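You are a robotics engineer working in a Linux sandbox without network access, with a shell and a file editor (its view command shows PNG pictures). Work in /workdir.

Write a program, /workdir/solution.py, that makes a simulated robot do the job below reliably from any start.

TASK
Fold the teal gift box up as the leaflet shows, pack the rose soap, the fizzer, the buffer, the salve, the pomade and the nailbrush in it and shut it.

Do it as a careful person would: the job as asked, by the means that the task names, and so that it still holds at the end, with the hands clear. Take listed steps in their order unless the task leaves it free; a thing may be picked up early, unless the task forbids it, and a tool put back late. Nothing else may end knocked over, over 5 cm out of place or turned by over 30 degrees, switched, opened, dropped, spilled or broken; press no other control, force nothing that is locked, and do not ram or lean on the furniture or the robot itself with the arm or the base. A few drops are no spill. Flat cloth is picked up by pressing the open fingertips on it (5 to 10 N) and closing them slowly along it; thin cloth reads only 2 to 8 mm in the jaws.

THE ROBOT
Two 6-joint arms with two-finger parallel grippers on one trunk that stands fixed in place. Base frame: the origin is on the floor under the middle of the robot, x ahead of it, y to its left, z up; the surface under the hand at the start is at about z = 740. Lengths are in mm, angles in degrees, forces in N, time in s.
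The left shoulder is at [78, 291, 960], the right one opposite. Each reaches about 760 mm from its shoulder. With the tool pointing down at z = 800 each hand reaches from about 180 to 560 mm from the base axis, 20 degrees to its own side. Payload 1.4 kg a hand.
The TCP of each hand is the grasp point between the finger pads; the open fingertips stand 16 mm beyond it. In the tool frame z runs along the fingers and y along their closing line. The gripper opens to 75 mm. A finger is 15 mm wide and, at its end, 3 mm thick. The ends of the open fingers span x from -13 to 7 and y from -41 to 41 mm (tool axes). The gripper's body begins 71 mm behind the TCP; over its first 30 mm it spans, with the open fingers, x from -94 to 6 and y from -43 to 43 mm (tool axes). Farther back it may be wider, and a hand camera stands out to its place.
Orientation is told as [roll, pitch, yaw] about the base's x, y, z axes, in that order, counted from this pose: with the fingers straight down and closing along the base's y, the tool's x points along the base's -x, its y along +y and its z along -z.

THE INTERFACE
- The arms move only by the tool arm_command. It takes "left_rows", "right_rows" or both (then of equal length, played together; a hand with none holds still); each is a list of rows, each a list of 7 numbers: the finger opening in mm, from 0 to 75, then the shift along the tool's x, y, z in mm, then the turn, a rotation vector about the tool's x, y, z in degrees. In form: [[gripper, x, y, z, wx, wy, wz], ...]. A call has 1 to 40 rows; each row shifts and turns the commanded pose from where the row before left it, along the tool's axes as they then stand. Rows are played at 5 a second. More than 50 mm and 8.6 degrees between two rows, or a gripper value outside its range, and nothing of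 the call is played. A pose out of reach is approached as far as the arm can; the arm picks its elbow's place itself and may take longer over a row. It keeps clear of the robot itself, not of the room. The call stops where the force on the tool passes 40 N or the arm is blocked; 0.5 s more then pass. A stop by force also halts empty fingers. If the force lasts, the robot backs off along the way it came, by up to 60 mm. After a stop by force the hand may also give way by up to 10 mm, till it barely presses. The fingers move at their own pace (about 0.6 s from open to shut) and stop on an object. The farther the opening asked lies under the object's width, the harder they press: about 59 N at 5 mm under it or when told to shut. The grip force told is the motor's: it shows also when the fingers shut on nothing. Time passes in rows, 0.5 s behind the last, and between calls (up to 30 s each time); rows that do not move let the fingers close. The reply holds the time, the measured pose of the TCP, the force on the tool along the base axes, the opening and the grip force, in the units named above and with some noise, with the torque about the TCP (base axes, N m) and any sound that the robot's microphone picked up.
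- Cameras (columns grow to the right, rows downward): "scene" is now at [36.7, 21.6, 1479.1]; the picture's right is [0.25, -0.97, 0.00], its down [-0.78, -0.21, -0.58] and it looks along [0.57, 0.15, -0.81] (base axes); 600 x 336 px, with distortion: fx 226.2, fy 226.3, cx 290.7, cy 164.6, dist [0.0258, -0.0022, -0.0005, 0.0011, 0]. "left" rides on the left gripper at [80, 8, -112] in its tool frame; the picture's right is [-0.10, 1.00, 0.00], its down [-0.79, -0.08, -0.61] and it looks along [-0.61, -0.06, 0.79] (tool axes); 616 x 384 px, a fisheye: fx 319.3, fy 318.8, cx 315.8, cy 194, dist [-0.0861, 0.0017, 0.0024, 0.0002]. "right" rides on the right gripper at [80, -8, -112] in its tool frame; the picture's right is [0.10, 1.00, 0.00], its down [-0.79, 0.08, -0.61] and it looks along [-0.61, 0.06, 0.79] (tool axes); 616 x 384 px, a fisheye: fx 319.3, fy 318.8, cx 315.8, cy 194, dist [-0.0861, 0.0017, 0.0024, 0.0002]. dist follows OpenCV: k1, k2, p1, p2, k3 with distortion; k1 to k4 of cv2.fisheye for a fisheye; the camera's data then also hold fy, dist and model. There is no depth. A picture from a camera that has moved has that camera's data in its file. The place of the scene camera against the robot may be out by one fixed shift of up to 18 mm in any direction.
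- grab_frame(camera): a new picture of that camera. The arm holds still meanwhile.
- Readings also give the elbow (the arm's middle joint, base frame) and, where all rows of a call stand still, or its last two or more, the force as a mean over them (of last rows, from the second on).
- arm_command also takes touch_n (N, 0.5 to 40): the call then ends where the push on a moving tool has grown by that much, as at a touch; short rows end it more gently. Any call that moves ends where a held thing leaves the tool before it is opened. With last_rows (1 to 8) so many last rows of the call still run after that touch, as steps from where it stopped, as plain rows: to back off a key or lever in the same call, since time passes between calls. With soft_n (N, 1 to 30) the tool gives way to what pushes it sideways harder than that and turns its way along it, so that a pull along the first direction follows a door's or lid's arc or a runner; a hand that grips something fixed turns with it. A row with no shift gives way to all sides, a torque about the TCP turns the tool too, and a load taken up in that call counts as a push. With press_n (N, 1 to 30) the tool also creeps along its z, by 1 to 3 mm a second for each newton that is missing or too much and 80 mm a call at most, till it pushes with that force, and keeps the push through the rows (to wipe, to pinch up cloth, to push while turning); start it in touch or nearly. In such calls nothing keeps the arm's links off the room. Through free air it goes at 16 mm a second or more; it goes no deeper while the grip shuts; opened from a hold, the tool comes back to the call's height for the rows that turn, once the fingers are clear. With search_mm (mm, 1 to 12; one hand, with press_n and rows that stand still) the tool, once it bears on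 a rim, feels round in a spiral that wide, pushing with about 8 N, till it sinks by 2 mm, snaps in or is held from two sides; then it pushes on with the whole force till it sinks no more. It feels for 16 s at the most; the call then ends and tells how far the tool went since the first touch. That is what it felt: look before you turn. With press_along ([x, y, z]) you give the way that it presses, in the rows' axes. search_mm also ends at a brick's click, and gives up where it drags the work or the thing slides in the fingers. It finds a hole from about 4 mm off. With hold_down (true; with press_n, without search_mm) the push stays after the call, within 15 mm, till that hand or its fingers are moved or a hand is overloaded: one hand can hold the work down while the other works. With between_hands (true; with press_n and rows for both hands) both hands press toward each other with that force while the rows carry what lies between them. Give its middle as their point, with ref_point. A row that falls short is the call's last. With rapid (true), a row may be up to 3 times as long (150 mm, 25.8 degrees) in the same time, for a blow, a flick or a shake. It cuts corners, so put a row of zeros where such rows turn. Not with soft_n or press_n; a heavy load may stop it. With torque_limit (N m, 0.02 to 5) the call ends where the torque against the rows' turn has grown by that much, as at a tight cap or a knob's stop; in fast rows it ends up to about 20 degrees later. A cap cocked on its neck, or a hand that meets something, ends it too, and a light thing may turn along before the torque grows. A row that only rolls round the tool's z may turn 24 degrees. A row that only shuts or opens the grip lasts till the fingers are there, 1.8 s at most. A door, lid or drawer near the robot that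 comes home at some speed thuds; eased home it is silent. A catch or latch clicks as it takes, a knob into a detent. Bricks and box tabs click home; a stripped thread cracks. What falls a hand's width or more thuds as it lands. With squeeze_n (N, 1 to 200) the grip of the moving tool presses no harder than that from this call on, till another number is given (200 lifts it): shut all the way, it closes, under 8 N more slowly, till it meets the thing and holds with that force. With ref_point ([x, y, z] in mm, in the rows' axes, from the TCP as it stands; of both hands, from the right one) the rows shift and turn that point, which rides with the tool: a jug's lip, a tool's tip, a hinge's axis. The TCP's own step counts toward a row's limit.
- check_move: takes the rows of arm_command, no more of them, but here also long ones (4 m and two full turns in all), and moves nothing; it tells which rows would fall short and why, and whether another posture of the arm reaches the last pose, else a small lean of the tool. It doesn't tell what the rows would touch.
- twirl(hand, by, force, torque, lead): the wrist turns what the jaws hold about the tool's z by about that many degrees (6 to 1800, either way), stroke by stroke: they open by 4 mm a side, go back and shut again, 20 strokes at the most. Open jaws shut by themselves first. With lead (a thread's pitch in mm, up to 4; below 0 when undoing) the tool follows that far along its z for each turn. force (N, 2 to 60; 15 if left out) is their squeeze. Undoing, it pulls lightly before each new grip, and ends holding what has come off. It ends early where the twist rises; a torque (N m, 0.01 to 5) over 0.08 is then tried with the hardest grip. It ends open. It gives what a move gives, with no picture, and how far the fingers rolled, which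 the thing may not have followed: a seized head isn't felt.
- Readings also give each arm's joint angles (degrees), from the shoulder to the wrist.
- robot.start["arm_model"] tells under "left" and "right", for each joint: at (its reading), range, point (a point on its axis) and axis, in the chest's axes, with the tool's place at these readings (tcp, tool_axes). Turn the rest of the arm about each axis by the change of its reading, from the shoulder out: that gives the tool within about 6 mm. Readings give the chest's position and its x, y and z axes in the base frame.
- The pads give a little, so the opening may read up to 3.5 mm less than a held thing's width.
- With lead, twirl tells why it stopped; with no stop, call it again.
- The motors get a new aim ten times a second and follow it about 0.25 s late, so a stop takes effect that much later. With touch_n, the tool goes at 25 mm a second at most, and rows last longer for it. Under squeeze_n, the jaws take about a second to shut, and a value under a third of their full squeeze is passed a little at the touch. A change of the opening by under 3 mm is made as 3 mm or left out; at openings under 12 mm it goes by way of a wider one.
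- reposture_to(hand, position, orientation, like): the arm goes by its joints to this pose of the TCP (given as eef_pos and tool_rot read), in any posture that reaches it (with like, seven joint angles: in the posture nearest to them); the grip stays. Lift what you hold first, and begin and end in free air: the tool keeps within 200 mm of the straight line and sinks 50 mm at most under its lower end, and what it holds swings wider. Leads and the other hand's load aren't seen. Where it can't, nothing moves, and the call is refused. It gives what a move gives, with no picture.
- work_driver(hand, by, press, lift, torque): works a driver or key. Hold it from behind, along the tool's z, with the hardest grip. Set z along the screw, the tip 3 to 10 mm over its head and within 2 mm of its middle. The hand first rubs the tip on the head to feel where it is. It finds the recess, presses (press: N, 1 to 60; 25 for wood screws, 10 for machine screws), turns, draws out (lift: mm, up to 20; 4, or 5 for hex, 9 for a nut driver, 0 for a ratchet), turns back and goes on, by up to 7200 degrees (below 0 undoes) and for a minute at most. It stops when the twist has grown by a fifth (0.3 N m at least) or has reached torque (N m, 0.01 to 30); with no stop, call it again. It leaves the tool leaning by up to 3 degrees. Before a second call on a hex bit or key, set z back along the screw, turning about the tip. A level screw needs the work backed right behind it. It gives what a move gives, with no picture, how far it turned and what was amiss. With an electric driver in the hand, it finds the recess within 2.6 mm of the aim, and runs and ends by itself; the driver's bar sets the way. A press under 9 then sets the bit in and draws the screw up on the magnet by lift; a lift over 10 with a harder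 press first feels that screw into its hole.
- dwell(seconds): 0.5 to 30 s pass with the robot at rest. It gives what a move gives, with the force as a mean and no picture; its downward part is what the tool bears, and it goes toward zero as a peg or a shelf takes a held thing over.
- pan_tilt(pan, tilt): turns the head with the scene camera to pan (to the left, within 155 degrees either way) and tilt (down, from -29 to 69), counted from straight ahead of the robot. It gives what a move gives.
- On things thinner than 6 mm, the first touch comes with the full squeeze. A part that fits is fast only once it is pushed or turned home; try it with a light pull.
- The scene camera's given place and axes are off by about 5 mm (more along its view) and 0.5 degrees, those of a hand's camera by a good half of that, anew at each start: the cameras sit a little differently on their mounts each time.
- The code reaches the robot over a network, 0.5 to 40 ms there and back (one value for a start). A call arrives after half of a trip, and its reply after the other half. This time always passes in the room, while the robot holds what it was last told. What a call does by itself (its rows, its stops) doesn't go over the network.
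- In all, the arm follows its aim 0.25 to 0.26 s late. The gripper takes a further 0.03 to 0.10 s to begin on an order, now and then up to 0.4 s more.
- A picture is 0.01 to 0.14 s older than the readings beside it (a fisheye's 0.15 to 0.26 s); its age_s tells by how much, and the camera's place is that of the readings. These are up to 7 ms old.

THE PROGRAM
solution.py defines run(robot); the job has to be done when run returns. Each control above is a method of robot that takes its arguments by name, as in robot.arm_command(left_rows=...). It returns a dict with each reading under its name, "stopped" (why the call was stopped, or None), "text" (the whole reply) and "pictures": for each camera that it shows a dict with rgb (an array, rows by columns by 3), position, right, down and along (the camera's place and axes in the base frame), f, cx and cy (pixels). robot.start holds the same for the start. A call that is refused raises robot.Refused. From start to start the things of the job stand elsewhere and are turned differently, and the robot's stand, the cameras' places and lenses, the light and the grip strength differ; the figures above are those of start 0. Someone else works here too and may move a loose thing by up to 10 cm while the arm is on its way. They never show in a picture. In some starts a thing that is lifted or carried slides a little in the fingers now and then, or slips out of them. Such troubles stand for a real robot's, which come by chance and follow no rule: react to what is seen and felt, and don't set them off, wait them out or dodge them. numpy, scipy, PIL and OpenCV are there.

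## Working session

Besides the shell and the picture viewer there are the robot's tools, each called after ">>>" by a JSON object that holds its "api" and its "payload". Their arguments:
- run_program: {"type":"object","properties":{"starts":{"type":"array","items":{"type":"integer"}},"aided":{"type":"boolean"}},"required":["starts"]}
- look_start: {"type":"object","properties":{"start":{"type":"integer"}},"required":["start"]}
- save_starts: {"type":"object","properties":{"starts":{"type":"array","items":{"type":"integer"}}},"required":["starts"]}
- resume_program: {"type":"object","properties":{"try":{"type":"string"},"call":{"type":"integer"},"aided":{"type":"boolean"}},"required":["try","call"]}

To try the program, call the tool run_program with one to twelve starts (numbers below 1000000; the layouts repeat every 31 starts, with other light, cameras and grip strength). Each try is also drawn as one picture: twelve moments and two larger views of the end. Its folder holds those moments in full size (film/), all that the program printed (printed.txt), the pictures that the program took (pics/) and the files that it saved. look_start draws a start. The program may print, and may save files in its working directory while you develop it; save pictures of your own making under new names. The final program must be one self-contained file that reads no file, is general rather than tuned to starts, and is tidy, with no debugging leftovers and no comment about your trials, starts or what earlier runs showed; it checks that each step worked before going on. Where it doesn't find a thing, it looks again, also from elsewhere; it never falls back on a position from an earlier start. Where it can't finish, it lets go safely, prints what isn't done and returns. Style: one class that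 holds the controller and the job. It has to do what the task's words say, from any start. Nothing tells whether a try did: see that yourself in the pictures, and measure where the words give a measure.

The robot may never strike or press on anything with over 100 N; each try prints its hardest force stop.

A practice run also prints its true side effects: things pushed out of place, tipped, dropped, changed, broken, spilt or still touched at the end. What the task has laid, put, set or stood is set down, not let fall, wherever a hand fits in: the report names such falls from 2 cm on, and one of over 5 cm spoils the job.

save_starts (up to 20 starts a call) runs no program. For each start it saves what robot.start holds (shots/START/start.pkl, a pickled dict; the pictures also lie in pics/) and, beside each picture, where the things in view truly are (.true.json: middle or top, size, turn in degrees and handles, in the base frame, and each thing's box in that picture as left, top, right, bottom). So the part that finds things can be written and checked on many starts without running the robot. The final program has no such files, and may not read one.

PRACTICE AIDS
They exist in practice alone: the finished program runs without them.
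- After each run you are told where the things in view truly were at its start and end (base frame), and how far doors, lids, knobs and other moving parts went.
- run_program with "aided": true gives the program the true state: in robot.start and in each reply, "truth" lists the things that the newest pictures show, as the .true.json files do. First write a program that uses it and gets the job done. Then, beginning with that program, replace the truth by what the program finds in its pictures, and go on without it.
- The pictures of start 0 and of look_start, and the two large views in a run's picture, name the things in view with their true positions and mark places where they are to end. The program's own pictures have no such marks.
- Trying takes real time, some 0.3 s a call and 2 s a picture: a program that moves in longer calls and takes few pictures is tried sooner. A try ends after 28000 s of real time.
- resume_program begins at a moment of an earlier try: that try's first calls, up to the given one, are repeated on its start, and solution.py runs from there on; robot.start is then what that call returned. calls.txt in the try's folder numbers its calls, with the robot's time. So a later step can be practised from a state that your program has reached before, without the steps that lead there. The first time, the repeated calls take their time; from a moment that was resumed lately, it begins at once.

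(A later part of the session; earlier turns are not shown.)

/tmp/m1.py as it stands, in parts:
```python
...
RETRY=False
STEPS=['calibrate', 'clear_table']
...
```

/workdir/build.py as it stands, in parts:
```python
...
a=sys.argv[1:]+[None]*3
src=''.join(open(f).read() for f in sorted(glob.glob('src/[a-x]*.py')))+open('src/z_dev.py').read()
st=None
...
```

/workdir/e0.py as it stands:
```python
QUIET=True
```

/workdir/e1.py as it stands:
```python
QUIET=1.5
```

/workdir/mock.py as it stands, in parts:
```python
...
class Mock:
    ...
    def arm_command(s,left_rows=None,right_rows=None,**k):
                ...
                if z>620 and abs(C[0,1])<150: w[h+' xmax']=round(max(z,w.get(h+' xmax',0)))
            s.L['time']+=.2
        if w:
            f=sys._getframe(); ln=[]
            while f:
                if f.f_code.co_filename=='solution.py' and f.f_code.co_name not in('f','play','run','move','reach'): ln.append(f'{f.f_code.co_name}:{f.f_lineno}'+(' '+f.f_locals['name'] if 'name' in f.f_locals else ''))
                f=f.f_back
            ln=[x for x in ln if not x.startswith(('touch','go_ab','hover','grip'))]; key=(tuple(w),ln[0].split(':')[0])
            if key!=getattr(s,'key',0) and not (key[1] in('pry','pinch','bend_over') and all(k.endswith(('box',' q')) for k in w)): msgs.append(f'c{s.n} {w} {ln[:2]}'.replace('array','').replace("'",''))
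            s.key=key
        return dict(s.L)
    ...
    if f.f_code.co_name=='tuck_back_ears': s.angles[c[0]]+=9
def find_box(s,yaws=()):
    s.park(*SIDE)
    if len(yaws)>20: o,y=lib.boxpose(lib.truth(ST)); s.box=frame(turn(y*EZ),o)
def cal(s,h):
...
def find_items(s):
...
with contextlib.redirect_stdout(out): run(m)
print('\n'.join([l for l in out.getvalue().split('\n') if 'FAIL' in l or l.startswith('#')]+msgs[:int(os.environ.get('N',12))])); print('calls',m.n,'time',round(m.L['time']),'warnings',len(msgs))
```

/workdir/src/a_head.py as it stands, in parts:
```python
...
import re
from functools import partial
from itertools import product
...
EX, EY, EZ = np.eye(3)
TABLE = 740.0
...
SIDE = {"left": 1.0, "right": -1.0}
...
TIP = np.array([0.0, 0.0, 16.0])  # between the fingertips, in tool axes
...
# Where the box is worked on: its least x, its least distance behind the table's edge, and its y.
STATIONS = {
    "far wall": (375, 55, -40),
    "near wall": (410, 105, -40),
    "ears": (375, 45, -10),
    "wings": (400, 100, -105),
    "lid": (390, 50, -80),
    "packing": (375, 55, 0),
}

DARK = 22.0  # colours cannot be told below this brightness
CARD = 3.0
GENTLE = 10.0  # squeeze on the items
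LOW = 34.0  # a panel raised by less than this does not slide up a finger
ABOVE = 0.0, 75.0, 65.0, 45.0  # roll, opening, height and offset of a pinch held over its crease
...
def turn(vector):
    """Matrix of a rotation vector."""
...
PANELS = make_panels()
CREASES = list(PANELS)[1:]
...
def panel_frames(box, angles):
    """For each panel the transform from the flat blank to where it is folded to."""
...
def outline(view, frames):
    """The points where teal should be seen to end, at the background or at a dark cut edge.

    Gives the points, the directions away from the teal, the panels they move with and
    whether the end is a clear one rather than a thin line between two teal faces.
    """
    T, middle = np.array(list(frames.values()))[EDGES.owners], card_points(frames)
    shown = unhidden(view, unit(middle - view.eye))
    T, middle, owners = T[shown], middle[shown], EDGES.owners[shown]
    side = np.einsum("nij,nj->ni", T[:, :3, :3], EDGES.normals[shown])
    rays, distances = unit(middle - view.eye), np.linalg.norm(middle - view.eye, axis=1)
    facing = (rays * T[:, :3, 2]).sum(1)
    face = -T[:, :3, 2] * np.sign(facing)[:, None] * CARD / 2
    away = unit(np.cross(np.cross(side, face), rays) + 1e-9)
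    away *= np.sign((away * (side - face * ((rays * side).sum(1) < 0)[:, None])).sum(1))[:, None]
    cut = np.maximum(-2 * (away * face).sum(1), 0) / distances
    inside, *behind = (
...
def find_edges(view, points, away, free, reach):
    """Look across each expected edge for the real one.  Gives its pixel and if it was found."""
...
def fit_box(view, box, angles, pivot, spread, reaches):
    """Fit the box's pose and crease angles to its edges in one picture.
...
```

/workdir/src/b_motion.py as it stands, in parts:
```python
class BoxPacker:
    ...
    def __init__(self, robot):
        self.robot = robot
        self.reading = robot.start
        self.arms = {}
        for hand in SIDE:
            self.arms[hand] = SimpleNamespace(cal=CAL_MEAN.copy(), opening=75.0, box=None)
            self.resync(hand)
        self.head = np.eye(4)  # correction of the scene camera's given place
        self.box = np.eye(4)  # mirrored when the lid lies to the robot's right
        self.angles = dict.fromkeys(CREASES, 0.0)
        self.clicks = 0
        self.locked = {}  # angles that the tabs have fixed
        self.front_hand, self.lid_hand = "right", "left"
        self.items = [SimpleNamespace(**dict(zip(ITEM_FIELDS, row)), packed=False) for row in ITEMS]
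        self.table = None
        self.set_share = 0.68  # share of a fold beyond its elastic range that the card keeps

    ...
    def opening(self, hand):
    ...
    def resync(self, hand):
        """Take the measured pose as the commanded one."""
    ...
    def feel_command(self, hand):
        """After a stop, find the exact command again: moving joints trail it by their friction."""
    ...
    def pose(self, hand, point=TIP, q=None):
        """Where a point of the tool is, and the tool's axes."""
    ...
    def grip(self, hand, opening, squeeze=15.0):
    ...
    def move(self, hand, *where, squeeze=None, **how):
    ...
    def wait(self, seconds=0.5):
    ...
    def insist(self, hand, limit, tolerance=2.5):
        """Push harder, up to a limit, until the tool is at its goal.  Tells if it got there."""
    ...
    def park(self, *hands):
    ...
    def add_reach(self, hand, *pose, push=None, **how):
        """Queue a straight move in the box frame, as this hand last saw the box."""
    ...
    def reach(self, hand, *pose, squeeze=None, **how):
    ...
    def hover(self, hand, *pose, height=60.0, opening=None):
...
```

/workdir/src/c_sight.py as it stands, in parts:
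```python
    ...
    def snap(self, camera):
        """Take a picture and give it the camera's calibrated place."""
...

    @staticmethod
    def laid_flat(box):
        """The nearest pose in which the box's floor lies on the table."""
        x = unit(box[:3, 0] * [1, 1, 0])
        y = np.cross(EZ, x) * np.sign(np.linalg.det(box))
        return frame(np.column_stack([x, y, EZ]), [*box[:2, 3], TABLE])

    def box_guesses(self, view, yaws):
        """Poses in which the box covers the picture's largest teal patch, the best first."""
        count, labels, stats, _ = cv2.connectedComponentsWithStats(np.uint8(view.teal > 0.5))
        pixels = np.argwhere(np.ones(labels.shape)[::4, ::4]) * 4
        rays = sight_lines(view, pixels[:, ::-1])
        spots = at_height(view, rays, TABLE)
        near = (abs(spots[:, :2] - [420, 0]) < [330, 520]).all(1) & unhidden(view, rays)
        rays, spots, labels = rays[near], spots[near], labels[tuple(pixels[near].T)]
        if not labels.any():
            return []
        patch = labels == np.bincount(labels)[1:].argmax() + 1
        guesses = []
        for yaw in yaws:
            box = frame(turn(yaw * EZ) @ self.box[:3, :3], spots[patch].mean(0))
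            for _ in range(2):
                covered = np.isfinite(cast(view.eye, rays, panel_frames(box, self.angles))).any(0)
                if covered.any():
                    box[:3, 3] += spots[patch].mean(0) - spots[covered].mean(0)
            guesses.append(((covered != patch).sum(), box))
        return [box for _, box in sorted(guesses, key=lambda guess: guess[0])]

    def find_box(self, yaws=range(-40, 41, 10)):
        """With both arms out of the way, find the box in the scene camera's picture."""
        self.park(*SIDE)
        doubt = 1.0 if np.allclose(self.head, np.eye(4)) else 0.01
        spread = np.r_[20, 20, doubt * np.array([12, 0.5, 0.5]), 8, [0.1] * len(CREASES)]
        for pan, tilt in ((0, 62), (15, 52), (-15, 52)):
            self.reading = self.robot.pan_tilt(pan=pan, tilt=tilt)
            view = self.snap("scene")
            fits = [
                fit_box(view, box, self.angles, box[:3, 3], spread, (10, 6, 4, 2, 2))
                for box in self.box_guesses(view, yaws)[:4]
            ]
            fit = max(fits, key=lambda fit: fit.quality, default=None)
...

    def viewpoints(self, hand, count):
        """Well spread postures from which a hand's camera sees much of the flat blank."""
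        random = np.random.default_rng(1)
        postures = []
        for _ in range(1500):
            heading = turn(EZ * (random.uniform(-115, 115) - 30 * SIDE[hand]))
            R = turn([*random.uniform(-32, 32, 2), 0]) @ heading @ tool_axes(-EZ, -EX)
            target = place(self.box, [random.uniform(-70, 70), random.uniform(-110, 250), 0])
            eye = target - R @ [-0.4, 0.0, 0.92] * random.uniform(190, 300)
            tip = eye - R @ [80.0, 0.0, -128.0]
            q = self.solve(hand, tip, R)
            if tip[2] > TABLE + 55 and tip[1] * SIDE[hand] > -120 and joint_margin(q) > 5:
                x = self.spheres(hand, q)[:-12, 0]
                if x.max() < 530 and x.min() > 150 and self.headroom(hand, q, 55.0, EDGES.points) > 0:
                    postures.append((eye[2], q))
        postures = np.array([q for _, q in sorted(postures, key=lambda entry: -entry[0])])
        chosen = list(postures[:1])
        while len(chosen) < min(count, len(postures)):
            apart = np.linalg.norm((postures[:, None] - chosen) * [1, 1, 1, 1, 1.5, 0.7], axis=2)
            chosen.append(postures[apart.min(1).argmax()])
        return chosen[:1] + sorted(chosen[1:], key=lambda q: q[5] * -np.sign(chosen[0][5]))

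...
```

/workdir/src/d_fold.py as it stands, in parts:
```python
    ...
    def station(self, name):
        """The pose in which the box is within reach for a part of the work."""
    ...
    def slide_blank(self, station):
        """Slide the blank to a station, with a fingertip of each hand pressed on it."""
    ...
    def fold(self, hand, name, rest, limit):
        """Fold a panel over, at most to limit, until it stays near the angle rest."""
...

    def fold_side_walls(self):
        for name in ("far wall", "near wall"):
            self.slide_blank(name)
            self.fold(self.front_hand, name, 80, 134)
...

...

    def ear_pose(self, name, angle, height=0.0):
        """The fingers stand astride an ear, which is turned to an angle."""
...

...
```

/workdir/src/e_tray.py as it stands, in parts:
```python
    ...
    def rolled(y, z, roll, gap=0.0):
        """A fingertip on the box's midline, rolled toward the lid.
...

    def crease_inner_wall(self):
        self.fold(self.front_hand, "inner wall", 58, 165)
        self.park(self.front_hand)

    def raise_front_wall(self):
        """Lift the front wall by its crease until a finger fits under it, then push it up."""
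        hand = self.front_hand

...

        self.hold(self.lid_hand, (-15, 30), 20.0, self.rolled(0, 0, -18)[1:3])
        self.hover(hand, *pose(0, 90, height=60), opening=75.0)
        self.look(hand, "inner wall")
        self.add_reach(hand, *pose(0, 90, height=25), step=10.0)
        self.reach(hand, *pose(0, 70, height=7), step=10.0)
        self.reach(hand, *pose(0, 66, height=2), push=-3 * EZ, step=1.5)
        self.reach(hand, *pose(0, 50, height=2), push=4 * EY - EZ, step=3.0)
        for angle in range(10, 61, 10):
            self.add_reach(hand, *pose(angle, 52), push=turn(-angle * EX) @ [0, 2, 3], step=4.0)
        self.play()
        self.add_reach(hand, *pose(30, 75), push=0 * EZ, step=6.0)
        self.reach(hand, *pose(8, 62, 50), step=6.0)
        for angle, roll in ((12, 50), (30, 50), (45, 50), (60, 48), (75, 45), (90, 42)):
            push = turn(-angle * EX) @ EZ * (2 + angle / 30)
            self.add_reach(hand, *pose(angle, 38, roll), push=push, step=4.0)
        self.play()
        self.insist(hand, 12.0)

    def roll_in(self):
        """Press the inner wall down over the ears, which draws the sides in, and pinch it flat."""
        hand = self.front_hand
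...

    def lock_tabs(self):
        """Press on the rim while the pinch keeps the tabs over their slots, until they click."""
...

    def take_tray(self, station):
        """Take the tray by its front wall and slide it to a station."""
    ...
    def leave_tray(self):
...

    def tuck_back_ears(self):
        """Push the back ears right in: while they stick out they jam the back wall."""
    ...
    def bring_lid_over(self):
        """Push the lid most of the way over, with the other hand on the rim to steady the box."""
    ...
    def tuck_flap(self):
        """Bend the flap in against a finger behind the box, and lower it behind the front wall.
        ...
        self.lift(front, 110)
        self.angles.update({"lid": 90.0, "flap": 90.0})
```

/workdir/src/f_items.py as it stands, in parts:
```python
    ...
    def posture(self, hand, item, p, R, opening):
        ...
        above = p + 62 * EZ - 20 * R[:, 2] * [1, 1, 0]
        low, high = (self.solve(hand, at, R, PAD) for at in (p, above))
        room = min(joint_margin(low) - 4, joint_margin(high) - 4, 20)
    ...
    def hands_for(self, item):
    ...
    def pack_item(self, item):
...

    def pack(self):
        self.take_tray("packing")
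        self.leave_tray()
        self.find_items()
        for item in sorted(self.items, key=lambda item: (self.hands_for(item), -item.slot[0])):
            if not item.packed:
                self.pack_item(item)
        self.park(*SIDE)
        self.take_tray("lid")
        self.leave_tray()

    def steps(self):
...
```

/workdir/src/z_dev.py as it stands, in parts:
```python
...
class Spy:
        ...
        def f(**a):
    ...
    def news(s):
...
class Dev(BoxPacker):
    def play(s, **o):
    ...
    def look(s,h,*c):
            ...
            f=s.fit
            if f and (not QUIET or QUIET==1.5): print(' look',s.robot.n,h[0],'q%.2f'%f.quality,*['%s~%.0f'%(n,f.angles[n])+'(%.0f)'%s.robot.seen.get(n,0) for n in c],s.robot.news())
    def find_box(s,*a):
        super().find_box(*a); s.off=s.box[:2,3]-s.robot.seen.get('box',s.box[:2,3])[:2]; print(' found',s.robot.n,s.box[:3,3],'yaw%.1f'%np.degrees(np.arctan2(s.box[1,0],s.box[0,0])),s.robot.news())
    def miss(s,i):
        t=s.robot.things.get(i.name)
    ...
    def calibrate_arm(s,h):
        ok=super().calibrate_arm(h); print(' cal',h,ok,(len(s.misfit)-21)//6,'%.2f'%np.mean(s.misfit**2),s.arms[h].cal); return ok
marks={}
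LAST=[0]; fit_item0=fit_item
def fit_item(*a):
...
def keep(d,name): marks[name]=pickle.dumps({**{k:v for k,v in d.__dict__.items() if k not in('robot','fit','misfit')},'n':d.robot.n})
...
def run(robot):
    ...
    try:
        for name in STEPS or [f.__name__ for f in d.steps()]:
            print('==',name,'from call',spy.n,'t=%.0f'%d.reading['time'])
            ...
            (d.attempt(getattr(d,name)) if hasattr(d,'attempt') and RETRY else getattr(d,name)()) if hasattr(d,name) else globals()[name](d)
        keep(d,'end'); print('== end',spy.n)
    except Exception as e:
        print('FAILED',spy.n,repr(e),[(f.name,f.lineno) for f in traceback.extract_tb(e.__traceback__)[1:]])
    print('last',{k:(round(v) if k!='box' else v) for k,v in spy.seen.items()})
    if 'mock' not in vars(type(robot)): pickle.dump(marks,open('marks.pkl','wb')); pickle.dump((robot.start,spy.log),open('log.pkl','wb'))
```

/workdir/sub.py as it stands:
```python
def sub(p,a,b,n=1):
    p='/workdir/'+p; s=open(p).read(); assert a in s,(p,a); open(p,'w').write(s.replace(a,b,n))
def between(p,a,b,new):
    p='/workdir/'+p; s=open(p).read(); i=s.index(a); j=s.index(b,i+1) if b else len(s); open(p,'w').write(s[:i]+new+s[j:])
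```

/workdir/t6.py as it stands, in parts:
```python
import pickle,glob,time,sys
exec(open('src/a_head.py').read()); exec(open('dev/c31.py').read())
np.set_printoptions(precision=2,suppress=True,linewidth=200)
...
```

```bash
cd /workdir && python3 - <<'E'
from sub import *
between('src/a_head.py','STATIONS = {','DARK =','''STATIONS = {
    "far wall": (375, 55, -40),
    "near wall": (410, 113, -40),
    "ears": (375, 45, -10),
    "front wall": (375, 80, -10),
    "far wing": (400, 60, -105),
    "near wing": (400, 108, -105),
    "flap": (400, 60, -105),
    "lid": (390, 50, -80),
    "packing": (375, 62, 0),
}

''')
between('src/d_fold.py','    def fold_side_walls','    def ear_pose','''    def fold_side_wall(self, name):
        self.slide_blank(name)
        self.fold(self.front_hand, name, 80, 134)

''')
between('src/e_tray.py','    def crease_inner_wall','    def raise_front_wall','''    def crease_inner_wall(self):
        self.slide_blank("front wall")
        self.fold(self.front_hand, "inner wall", 58, 165)
        self.park(self.front_hand)

''')
between('src/e_tray.py','''        self.hover(hand, *pose(0, 90, height=60)''','    def roll_in','''        self.hover(hand, *pose(0, 90, height=60), opening=75.0)
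        self.look(hand, "front wall", "inner wall")
        self.add_reach(hand, *pose(0, 90, height=25), step=10.0)
        self.reach(hand, *pose(0, 70, height=7), step=10.0)
        if self.angles["front wall"] < 20:
            self.reach(hand, *pose(0, 66, height=2), push=-3 * EZ, step=1.5)
            self.reach(hand, *pose(0, 50, height=2), push=4 * EY - EZ, step=3.0)
            for angle in range(10, 61, 10):
                self.add_reach(hand, *pose(angle, 52), push=turn(-angle * EX) @ [0, 2, 3], step=4.0)
            self.play()
            self.add_reach(hand, *pose(30, 75), push=0 * EZ, step=6.0)
        self.reach(hand, *pose(8, 62, 50), step=6.0)
        for angle, roll in ((12, 50), (30, 50), (45, 50), (60, 48), (75, 45), (90, 42)):
            push = turn(-angle * EX) @ EZ * (2 + angle / 30)
            self.add_reach(hand, *pose(angle, 38, roll), push=push, step=4.0)
        self.play()
        self.insist(hand, 12.0)

''')
sub('src/e_tray.py','''    def take_tray(''','''    def fold_front(self):
        self.raise_front_wall()
        self.worked.add("rim")
        self.roll_in()
        self.lock_tabs()

    def take_tray(''')
sub('src/e_tray.py','''    def tuck_back_ears''','''    def slide_tray(self, station):
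        if abs((self.box - self.station(station)) * [200, 200, 0, 1]).max() > 10:
            self.park(self.lid_hand)
            self.take_tray(station)
            self.leave_tray()
        self.park(self.front_hand)

    def fold_on_lid(self, name, rest, limit):
        self.slide_tray(name)
        self.fold(self.lid_hand, name, rest, limit)

    def tuck_back_ears''')
sub('src/e_tray.py','''        self.take_tray("lid")
        self.tuck_back_ears()
''','''        self.worked.add("back wall")
        if self.angles["back wall"] > 35:
            return
        self.park(hand)
        self.take_tray("lid")
        self.tuck_back_ears()
''')
open('src/e_tray.py','a').write('''    def shut(self):
        self.worked |= {"back wall", "lid"}
        if self.angles["back wall"] + self.angles["lid"] < 175:
            self.slide_tray("lid")
            self.bring_lid_over()
            self.tuck_flap()
        self.park(self.lid_hand)
        self.hover(self.front_hand, *self.rolled(-70, 110, 30), opening=75.0)
        self.wait(3.0)
        self.look(self.front_hand, "back wall", "lid")
        if self.angles["back wall"] + self.angles["lid"] < 175:
            raise RuntimeError("the lid does not stay shut")

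''')
sub('src/e_tray.py','''self.angles.update({"lid": 90.0, "flap": 90.0})''','''self.angles.update({"lid": 90.0, "flap": 90.0})''')
between('src/c_sight.py','    def find_box','    def viewpoints','''    @staticmethod
    def scan_creases(view, fit, pivot, spread, names):
        """Improve a fit by trying every angle for some of the creases."""
        for name in sorted(names, key=CREASES.index):
            support = {}
            for angle in np.arange(0.0, 121.0, 4.0):
                frames = panel_frames(fit.box, {**fit.angles, name: angle})
                points, away, _, clear = outline(view, frames)
                found = find_edges(view, points, away, clear, 4)[1] if clear.any() else clear
                support[angle] = (found - 0.4) @ clear
            for angle in sorted(support, key=support.get)[-2:]:
                other = fit_box(view, fit.box, {**fit.angles, name: angle}, pivot, spread, (6, 4, 3))
                fit = max(fit, other, key=lambda fit: fit.support)
        return fit

    def find_box(self, yaws=range(-40, 41, 10), changed=()):
        """With both arms out of the way, find the box in the scene camera's picture."""
        self.park(*SIDE)
        doubt = 1.0 if np.allclose(self.head, np.eye(4)) else 0.01
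        loose = 0.1 + 10.0 * np.isin(CREASES, changed)
        spread = np.r_[20, 20, doubt * np.array([12, 0.5, 0.5]), 8, loose]
        for pan, tilt in ((0, 62), (15, 52), (-15, 52)):
            self.reading = self.robot.pan_tilt(pan=pan, tilt=tilt)
            view = self.snap("scene")
            fits = [
                fit_box(view, box, self.angles, box[:3, 3], spread, (10, 6, 4, 2, 2))
                for box in self.box_guesses(view, yaws)[:4] + [self.box]
            ]
            fit = max(fits, key=lambda fit: fit.support)
            fit = self.scan_creases(view, fit, fit.box[:3, 3], spread, changed)
            self.fit = fit
            if fit.quality > 0.7:
                self.box, self.angles = self.laid_flat(fit.box), {**fit.angles, **self.locked}
                self.head = self.box @ np.linalg.inv(fit.box) @ self.head
                return
        raise RuntimeError("the box cannot be found")

    def look(self, hand, *changed):
        """Measure the box from a hand's camera; changed are creases that were just worked."""
        self.worked.update(changed)
        self.feel_command(hand)
        view = self.snap(hand)
        tip = self.pose(hand)[0]
        loose = [0.3 + 0.03 * abs(self.angles[n]) * (n not in self.locked) for n in CREASES]
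        loose += 15.0 * np.isin(CREASES, changed)
        loose += 6.0 * np.array([" ear" in n and PANELS[n].parent in changed for n in CREASES])
        spread = np.r_[8, 8, 2.5, 0.4, 0.4, 3, loose]
        fit = fit_box(view, self.box, self.angles, tip, spread, (30, 16, 8, 4, 3))
        fit = self.scan_creases(view, fit, tip, spread, changed)
        self.fit = fit
        if fit.quality < 0.6:
            raise RuntimeError("the box is not where it was")
        self.arms[hand].box, self.box = fit.box, self.laid_flat(fit.box)
        self.angles = {**fit.angles, **self.locked}

''')
sub('src/b_motion.py','''        self.clicks = 0
''','''        self.worked = set()  # creases that the present step may have changed
        self.clicks = 0
''')
sub('src/f_items.py','for at in (p, above))','for at in (p + 6 * EZ, above))')
between('src/f_items.py','    def pack(self)',None,'''    def pack(self):
        self.slide_tray("packing")
        self.find_items()
        for item in sorted(self.items, key=lambda item: (self.hands_for(item), -item.slot[0])):
            if not item.packed:
                self.pack_item(item)
        self.park(*SIDE)

''')
open('src/g_job.py','w').write('''    # --------------------------------------------------------------------- job

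    def let_go(self):
        """Stop pressing and gripping, and take both hands out of the way."""
        for hand, arm in self.arms.items():
            if arm.queue:
                self.resync(hand)
        for hand in (self.front_hand, self.lid_hand):
            with suppress(RuntimeError):
                p, R = self.pose(hand)
                self.move(hand, push=0 * EZ)
                if self.opening(hand) > 1.5 and self.reading[hand + "_finger_force"] > 2:
                    self.grip(hand, self.opening(hand) + 14)
                self.move(hand, p - max(TABLE + 60 - p[2], 30) * R[:, 2], R, TIP, step=8.0)
        with suppress(RuntimeError):
            self.park(*SIDE)

    def attempt(self, step):
        """Do a step; after a mishap let go, find the box again and start the step anew."""
        self.worked = set()
        for tries_left in range(4, -1, -1):
            try:
                if tries_left < 4 and self.table:
                    self.find_box(changed=list(self.worked))
                return step()
            except RuntimeError as mishap:
                self.mishap(mishap)
                self.let_go()
                if not tries_left:
                    raise

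    def steps(self):
        return {
            "calibrate": self.calibrate,
            "clear_table": self.clear_table,
            "far_wall": partial(self.fold_side_wall, "far wall"),
            "near_wall": partial(self.fold_side_wall, "near wall"),
            "ears": self.fold_ears,
            "inner": self.crease_inner_wall,
            "front": self.fold_front,
            "near_wing": partial(self.fold_on_lid, "near wing", 93, 170),
            "far_wing": partial(self.fold_on_lid, "far wing", 93, 170),
            "flap": partial(self.fold_on_lid, "flap", 50, 105),
            "back_wall": self.raise_back_wall,
            "pack": self.pack,
            "shut": self.shut,
        }
''')
sub('src/a_head.py','from functools','from contextlib import suppress\nfrom functools')
between('src/z_dev.py','        for name in STEPS or',"        keep(d,'end')",'''        S=d.steps(); names=STEPS or list(S)
        if names[-1].endswith('+'): names=names[:-1]+list(S)[list(S).index(names[-1][:-1]):]
        for name in names:
            print('\\n==',name,spy.n,end='')
            keep(d,name)
            (d.attempt(S[name]) if RETRY else S[name]()) if name in S else getattr(d,name)() if hasattr(d,name) else globals()[name](d)
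''')
sub('src/z_dev.py',"    off=0\n","""    off=0
    def mishap(s,e): print('\\n MISHAP',s.robot.n,str(e)[:90],[(f.name,f.lineno) for f in traceback.extract_tb(e.__traceback__)[1:] if f.name not in('play','reach','move')][-4:]); MISHAPS.append((s.robot.n,str(e)[:40]))
""")
sub('src/z_dev.py',"marks={}\n","marks={}; MISHAPS=[]\n")
sub('src/z_dev.py',"    print('last',","    print('mishaps',MISHAPS)\n    print('last',")
between('src/z_dev.py',"            if f and (not QUIET","    def find_box","""            if f and not QUIET: print(' look',s.robot.n,h[0],'q%.2f'%f.quality,*['%s~%.0f'%(n,f.angles[n])+'(%.0f)'%s.robot.seen.get(n,0) for n in c],s.robot.news())
            elif f and QUIET==1.5 and (c or f.quality<.8): print('',*['%.0f(%.0f)'%(f.angles[n],s.robot.seen.get(n,0)) for n in c],end='' if f.quality>.8 else '@%dq%.2f'%(s.robot.n,f.quality))
""")
between('src/z_dev.py',"    def find_box","    def miss","""    def find_box(s,*a,**k):
        keep(s,str(s.robot.n))
        try: super().find_box(*a,**k); s.off=s.box[:2,3]-s.robot.seen.get('box',s.box[:2,3])[:2]
        finally: print(' F%.0f,%.0f/%.0f'%(*s.box[:2,3],np.degrees(np.arctan2(s.box[1,0],s.box[0,0])))+('' if s.fit.quality>.85 else '@%dq%.2f'%(s.robot.n,s.fit.quality)),end='')
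""")
sub('src/z_dev.py',"print(' cal',h,ok,(len(s.misfit)-21)//6,'%.2f'%np.mean(s.misfit**2),s.arms[h].cal)","print(' cal',ok,(len(s.misfit)-21)//6,'%.1f'%np.mean(s.misfit**2),s.arms[h].cal[[3,6]],end='')")
sub('mock.py',"def find_box(s,yaws=()):","def find_box(s,yaws=(),changed=()):")
sub('mock.py',"if 'FAIL' in l or l.startswith('#')","if 'FAIL' in l or '#' in l")
sub('src/z_dev.py',"print('FAILED'","print('\\nFAILED'")
sub('mock.py',"key[1] in('pry','pinch','bend_over')","key[1] in('pry','pinch','bend_over','take_tray','leave_tray','tuck_back_ears','raise_front_wall','bring_lid_over')")
E
python3 build.py - - e0.py; for s in 9 28; do N=30 python3 mock.py $s & done; wait
```

```text
== clear_table 34# pom l [449 242] > [530 280] p8  r20/20# sal r [ 478 -344] > [ 510 -390] p8  r20/20# ros r [ 609 -392] > [ 400 -380] p26  r20/20# buf l [633 307] > [440 280] p26 X r20/20
== pack 503# buf l [440 280] > [457  28] p8  r20/14# pom l [530 280] > [402  33] p2  r20/16# nai l [456 390] > [347  27] p8  r20/10# fiz r [ 469 -455] > [456 -35] p20  r20/11# ros r [ 400 -380] > [402 -29] p8  r20/14# sal r [ 510 -390] > [348 -35] p8  r20/4
c162 {left box: (-3, 38, far wall)} [slide_blank:1094, fold_side_wall:1221 near wall]
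c164 {left box: (1, 38, far wall)} [lift:846, slide_blank:1099]
c324 {hands: 11} [lock_tabs:1346, fold_front:1372]
c409 {right table: 19} [pry:1178, pinch:1161]
c410 {right table: 21} [pinch:1167, fold:1209 far wing]
c452 {right table: 21} [pry:1178, pinch:1161]
c468 {left box: (-2, 17, front wall)} [raise_back_wall:1433]
c622 {left box: (2, 16, flap)} [tuck_flap:1519, shut:1539]
c629 {left box: (-7, 33, lid)} [lift:846, tuck_flap:1531]
calls 631 time 1216 warnings 9
== clear_table 35# nai l [405 222] > [530 360] p8  r20/20# buf l [524 260] > [440 380] p8  r20/20# fiz r [ 592 -390] > [ 440 -440] p20  r20/20# RAKE pom# RAKE pom# pom l [662 170] > [510 420] p38  r20/20
== pack 518# buf l [440 380] > [459  28] p8  r20/12# pom l [510 420] > [404  33] p2  r20/16# nai l [530 360] > [349  27] p8  r20/10# fiz r [ 440 -440] > [458 -35] p8  r20/4# ros r [ 376 -388] > [404 -29] p8  r20/14# sal r [ 492 -395] > [350 -35] p8  r20/4
c92 {left table: 22} [rake:1709, set_aside:1736]
c121 {left xmax: 622} [slide_blank:1079, fold_side_wall:1221 far wall]
c177 {right box: (-3, 39, far wall)} [slide_blank:1094, fold_side_wall:1221 near wall]
c179 {right box: (1, 39, far wall)} [lift:846, slide_blank:1099]
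c339 {hands: 11} [lock_tabs:1346, fold_front:1372]
c424 {left table: 19} [pry:1178, pinch:1161]
c425 {left table: 21} [pinch:1167, fold:1209 far wing]
c467 {left table: 21} [pry:1178, pinch:1161]
c483 {right box: (-2, 16, front wall)} [raise_back_wall:1433]
c637 {right box: (2, 17, flap)} [tuck_flap:1519, shut:1539]
c644 {right box: (-7, 32, lid)} [lift:846, tuck_flap:1531]
calls 646 time 1245 warnings 11
```

```bash
cd /workdir && RETRY=1 python3 build.py - - e1.py
```

```text
(no output)
```

>>> {"api": "run_program", "payload": {"starts": [31,9,5], "aided": true}}

```text
start 31: the program ran to its end; ended at 8 s after 8 calls; force stops 0; side effects: none; picture: runs/075_start31/film.png
truly, at the start (base frame, mm): teal gift box middle [359.0, 27.0, 741.0], turned -3.0 degrees; rose soap middle [613.0, -288.0, 750.0], turned -164.0 degrees; teal gift box inside top [359.0, 28.0, 743.0], turned -3.0 degrees; fizzer middle [375.0, -283.0, 750.0], turned 110.0 degrees; buffer middle [538.0, 491.0, 750.0], turned -153.0 degrees; salve middle [450.0, -396.0, 749.0], turned -7.0 degrees; pomade middle [365.0, 473.0, 749.0], turned -169.0 degrees; nailbrush middle [549.0, 362.0, 750.0], turned -120.0 degrees; teal gift box lid flap middle [375.0, 330.0, 741.0], turned to 0.0 degrees (shut 90.0, open 0.0); teal gift box left lid wing middle [260.0, 243.0, 741.0], turned to 0.0 degrees (shut 90.0, open 0.0); teal gift box lid middle [370.0, 234.0, 741.0], turned to 0.0 degrees (shut 90.0, open 0.0); teal gift box inner wall middle [351.0, -135.0, 741.0], turned to -0.0 degrees (shut 90.0, open 0.0); teal gift box wall top middle [352.0, -107.0, 741.0], turned to -0.0 degrees (shut 90.0, open 0.0); teal gift box left back ear middle [244.0, 139.0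, 741.0], turned to 0.0 degrees (shut 90.0, open 0.0); teal gift box right lid wing middle [481.0, 231.0, 741.0], turned to 0.0 degrees (shut 90.0, open 0.0); teal gift box front wall middle [354.0, -79.0, 741.0], turned to -0.0 degrees (shut 90.0, open 0.0)
truly, at the end (base frame, mm): teal gift box middle [359.0, 27.0, 741.0], turned -3.0 degrees; rose soap middle [613.0, -288.0, 750.0], turned -164.0 degrees; teal gift box inside top [359.0, 28.0, 743.0], turned -3.0 degrees; fizzer middle [375.0, -283.0, 750.0], turned 110.0 degrees; buffer middle [538.0, 491.0, 750.0], turned -153.0 degrees; salve middle [450.0, -396.0, 749.0], turned -7.0 degrees; pomade middle [365.0, 473.0, 749.0], turned -169.0 degrees; nailbrush middle [549.0, 362.0, 750.0], turned -120.0 degrees; teal gift box lid flap middle [375.0, 330.0, 741.0], turned to 0.0 degrees (shut 90.0, open 0.0); teal gift box left lid wing middle [260.0, 243.0, 741.0], turned to 0.0 degrees (shut 90.0, open 0.0); teal gift box lid middle [370.0, 234.0, 741.0], turned to 0.0 degrees (shut 90.0, open 0.0); teal gift box right lid wing middle [481.0, 231.0, 741.0], turned to 0.0 degrees (shut 90.0, open 0.0)
truly, parts that move: teal gift box lid flap turns from 90 (shut) to 0 (open) degrees: 0 at the start, 0 to 0 on the way, 0 at the end; teal gift box left lid wing turns from 90 (shut) to 0 (open) degrees: 0 at the start, 0 to 0 on the way, 0 at the end; teal gift box lid turns from 90 (shut) to 0 (open) degrees: 0 at the start, 0 to 0 on the way, 0 at the end; teal gift box inner wall turns from 90 (shut) to 0 (open) degrees: -0 at the start, -0 to -0 on the way, -0 at the end; teal gift box wall top turns from 90 (shut) to 0 (open) degrees: -0 at the start, -0 to -0 on the way, -0 at the end; teal gift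 box left back ear turns from 90 (shut) to 0 (open) degrees: 0 at the start, 0 to 0 on the way, 0 at the end; teal gift box right lid wing turns from 90 (shut) to 0 (open) degrees: 0 at the start, 0 to 0 on the way, 0 at the end; teal gift box front wall turns from 90 (shut) to 0 (open) degrees: -0 at the start, -0 to -0 on the way, -0 at the end

== calibrate 0
FAILED 8 AttributeError("'Dev' object has no attribute 'fit'") [('attempt', 1803), ('calibrate', 1018), ('find_box', 1876)]
mishaps []
last {'box': array([359.,  27.,  -3.,   0.])}

start 9: the program ran to its end; ended at 14 s after 8 calls; force stops 0; side effects: none; picture: runs/075_start9/film.png
truly, at the start (base frame, mm): teal gift box middle [508.0, -153.0, 741.0], turned -10.0 degrees; rose soap middle [376.0, -388.0, 750.0], turned -158.0 degrees; teal gift box inside top [509.0, -151.0, 743.0], turned -10.0 degrees; fizzer middle [592.0, -390.0, 750.0], turned -36.0 degrees; buffer middle [524.0, 260.0, 750.0], turned -82.0 degrees; salve middle [492.0, -395.0, 749.0], turned 113.0 degrees; pomade middle [770.0, 147.0, 749.0], turned 130.0 degrees; nailbrush middle [405.0, 222.0, 750.0], turned 69.0 degrees; teal gift box left back ear middle [408.0, -28.0, 741.0], turned to 0.0 degrees (shut 90.0, open 0.0); teal gift box left lid wing middle [436.0, 74.0, 741.0], turned to 0.0 degrees (shut 90.0, open 0.0); teal gift box left side middle [389.0, -132.0, 741.0], turned to 0.0 degrees (shut 90.0, open 0.0); teal gift box lid middle [544.0, 52.0, 741.0], turned to 0.0 degrees (shut 90.0, open 0.0); teal gift box back wall middle [527.0, -48.0, 741.0], turned to -0.0 degrees (shut 90.0, open 0.0); teal gift box left front ear middle [371.0, -237.0, 741.0], turned to -0.0 degrees (shut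 90.0, open 0.0); teal gift box lid flap middle [561.0, 147.0, 741.0], turned to 0.0 degrees (shut 90.0, open 0.0); teal gift box inner wall middle [480.0, -312.0, 741.0], turned to 0.0 degrees (shut 90.0, open 0.0)
truly, at the end (base frame, mm): teal gift box middle [508.0, -153.0, 741.0], turned -10.0 degrees; rose soap middle [376.0, -388.0, 750.0], turned -158.0 degrees; teal gift box inside top [509.0, -151.0, 743.0], turned -10.0 degrees; fizzer middle [592.0, -390.0, 750.0], turned -36.0 degrees; buffer middle [524.0, 260.0, 750.0], turned -82.0 degrees; salve middle [492.0, -395.0, 749.0], turned 113.0 degrees; pomade middle [770.0, 147.0, 749.0], turned 130.0 degrees; nailbrush middle [405.0, 222.0, 750.0], turned 69.0 degrees; teal gift box left front ear middle [371.0, -237.0, 741.0], turned to -0.0 degrees (shut 90.0, open 0.0); teal gift box inner wall middle [480.0, -312.0, 741.0], turned to 0.0 degrees (shut 90.0, open 0.0); teal gift box wall top middle [485.0, -285.0, 741.0], turned to -0.0 degrees (shut 90.0, open 0.0); teal gift box front wall middle [490.0, -257.0, 741.0], turned to -0.0 degrees (shut 90.0, open 0.0)
truly, parts that move: teal gift box left back ear turns from 90 (shut) to 0 (open) degrees: 0 at the start, 0 to 0 on the way, 0 at the end; teal gift box left lid wing turns from 90 (shut) to 0 (open) degrees: 0 at the start, 0 to 0 on the way, 0 at the end; teal gift box left side turns from 90 (shut) to 0 (open) degrees: 0 at the start, 0 to 0 on the way, 0 at the end; teal gift box lid turns from 90 (shut) to 0 (open) degrees: 0 at the start, 0 to 0 on the way, 0 at the end; teal gift box back wall turns from 90 (shut) to 0 (open) degrees: -0 at the start, -0 to -0 on the way, -0 at the end; teal gift box left front ear turns from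 90 (shut) to 0 (open) degrees: -0 at the start, -0 to -0 on the way, -0 at the end; teal gift box lid flap turns from 90 (shut) to 0 (open) degrees: 0 at the start, 0 to 0 on the way, 0 at the end; teal gift box inner wall turns from 90 (shut) to 0 (open) degrees: 0 at the start, 0 to 0 on the way, 0 at the end

== calibrate 0
FAILED 8 AttributeError("'Dev' object has no attribute 'fit'") [('attempt', 1803), ('calibrate', 1018), ('find_box', 1876)]
mishaps []
last {'box': array([ 508., -153.,  -10.,    0.])}

start 5: the program ran to its end; ended at 11 s after 8 calls; force stops 0; side effects: none; picture: runs/075_start5/film.png
truly, at the start (base frame, mm): teal gift box middle [433.0, -56.0, 741.0], turned -179.0 degrees; rose soap middle [587.0, -453.0, 750.0], turned -76.0 degrees; teal gift box inside top [433.0, -57.0, 743.0], turned -179.0 degrees; fizzer middle [392.0, -531.0, 750.0], turned 71.0 degrees; buffer middle [429.0, 189.0, 750.0], turned -11.0 degrees; salve middle [323.0, -353.0, 749.0], turned -65.0 degrees; pomade middle [256.0, 18.0, 749.0], turned 12.0 degrees; nailbrush middle [502.0, 289.0, 750.0], turned -123.0 degrees; teal gift box right lid wing middle [327.0, -268.0, 741.0], turned to 0.0 degrees (shut 90.0, open 0.0); teal gift box right back ear middle [315.0, -164.0, 741.0], turned to 0.0 degrees (shut 90.0, open 0.0); teal gift box lid middle [437.0, -263.0, 741.0], turned to 0.0 degrees (shut 90.0, open 0.0); teal gift box back wall middle [436.0, -162.0, 741.0], turned to -0.0 degrees (shut 90.0, open 0.0); teal gift box right side middle [312.0, -58.0, 741.0], turned to 0.0 degrees (shut 90.0, open 0.0); teal gift box lid flap middle [439.0, -359.0, 741.0], turned to 0.0 degrees (shut 90.0, open 0.0); teal gift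 box left lid wing middle [548.0, -264.0, 741.0], turned to 0.0 degrees (shut 90.0, open 0.0); teal gift box left back ear middle [556.0, -159.0, 741.0], turned to 0.0 degrees (shut 90.0, open 0.0)
truly, at the end (base frame, mm): teal gift box middle [433.0, -56.0, 741.0], turned -179.0 degrees; rose soap middle [587.0, -453.0, 750.0], turned -76.0 degrees; teal gift box inside top [433.0, -57.0, 743.0], turned -179.0 degrees; fizzer middle [392.0, -531.0, 750.0], turned 71.0 degrees; buffer middle [429.0, 189.0, 750.0], turned -11.0 degrees; salve middle [323.0, -353.0, 749.0], turned -65.0 degrees; pomade middle [256.0, 18.0, 749.0], turned 12.0 degrees; nailbrush middle [502.0, 289.0, 750.0], turned -123.0 degrees; teal gift box lid flap middle [439.0, -359.0, 741.0], turned to 0.0 degrees (shut 90.0, open 0.0); teal gift box right lid wing middle [327.0, -268.0, 741.0], turned to 0.0 degrees (shut 90.0, open 0.0); teal gift box lid middle [437.0, -263.0, 741.0], turned to 0.0 degrees (shut 90.0, open 0.0); teal gift box right back ear middle [315.0, -164.0, 741.0], turned to 0.0 degrees (shut 90.0, open 0.0)
truly, parts that move: teal gift box right lid wing turns from 90 (shut) to 0 (open) degrees: 0 at the start, 0 to 0 on the way, 0 at the end; teal gift box right back ear turns from 90 (shut) to 0 (open) degrees: 0 at the start, 0 to 0 on the way, 0 at the end; teal gift box lid turns from 90 (shut) to 0 (open) degrees: 0 at the start, 0 to 0 on the way, 0 at the end; teal gift box back wall turns from 90 (shut) to 0 (open) degrees: -0 at the start, -0 to -0 on the way, -0 at the end; teal gift box right side turns from 90 (shut) to 0 (open) degrees: 0 at the start, 0 to 0 on the way, 0 at the end; teal gift box lid flap turns from 90 (shut) to 0 (open) degrees: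 0 at the start, 0 to 0 on the way, 0 at the end; teal gift box left lid wing turns from 90 (shut) to 0 (open) degrees: 0 at the start, 0 to 0 on the way, 0 at the end; teal gift box left back ear turns from 90 (shut) to 0 (open) degrees: 0 at the start, 0 to 0 on the way, 0 at the end

== calibrate 0
FAILED 8 AttributeError("'Dev' object has no attribute 'fit'") [('attempt', 1803), ('calibrate', 1018), ('find_box', 1876)]
mishaps []
last {'box': array([ 433.,  -56., -179.,    0.])}
```

```bash
cd /workdir && python3 rc.py 072_start31 2>&1 | tail -5; python3 - <<'E'
from sub import *
sub('src/a_head.py','''    T, middle, owners = T[shown]''','''    shown[0] |= not shown.any()  # OpenCV takes no empty arrays
    T, middle, owners = T[shown]''')
E
python3 rc.py 072_start31 2>&1 | head -2 | cut -c1-200; python3 rc.py 071_start5 2>&1 | head -2 | cut -c1-200; RETRY=1 python3 build.py - - e1.py
```

```text
  File "<string>", line 444, in fit_box
  File "<string>", line 393, in outline
  File "<string>", line 355, in sample
cv2.error: OpenCV(4.12.0) /io/opencv/modules/imgproc/src/imgwarp.cpp:1703: error: (-215:Assertion failed) !_map1.empty() in function 'remap'

left True [3.2 2.8 2.7 1.4 3.4 1.4 1.9 3.3 4.4 2.5 3.7 1.7] [ 0.5  0.   0.4 -3.4  1.3 -0.1 -7.8 -7.6  2.8  0.  -1.1  0.   0.2  0.4  0.7 -0.1 -0.2 -0.2  2.3  1.2  3.4]
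right True [ 5.7  2.1  1.8  2.5  2.1  4.7  2.1  5.7  2.2  1.4 16.9  4.1] [ -0.3   0.3   0.   -3.5  -0.9   2.4 -13.8  -8.3   3.   -0.1  -1.4   0.1   0.1   0.4   0.7  -0.2   0.    0.1  -0.8  -2.7  -4.8]
left True [2.3 2.7 1.9 2.5 2.4 4.8 3.1 1.8 5.3 2.2 2.7 3.5] [ 0.3  0.6  0.5 -1.  -0.1  0.6 -8.1 -0.1  0.3 -0.1 -1.7  0.1 -0.   0.5  0.8 -0.1 -0.   0.  -0.5 -0.6 -5.5]
right True [3.5 2.7 3.3 6.5 3.4 2.8 2.4 2.6 2.6 3.  2.3 3.5] [ -0.2  -0.3   0.4  -2.3  -0.1   0.7 -15.   -0.7  -1.    0.   -1.1   0.1   0.    0.5   0.7  -0.2  -0.1   0.   -2.8   1.9   4.6]
```

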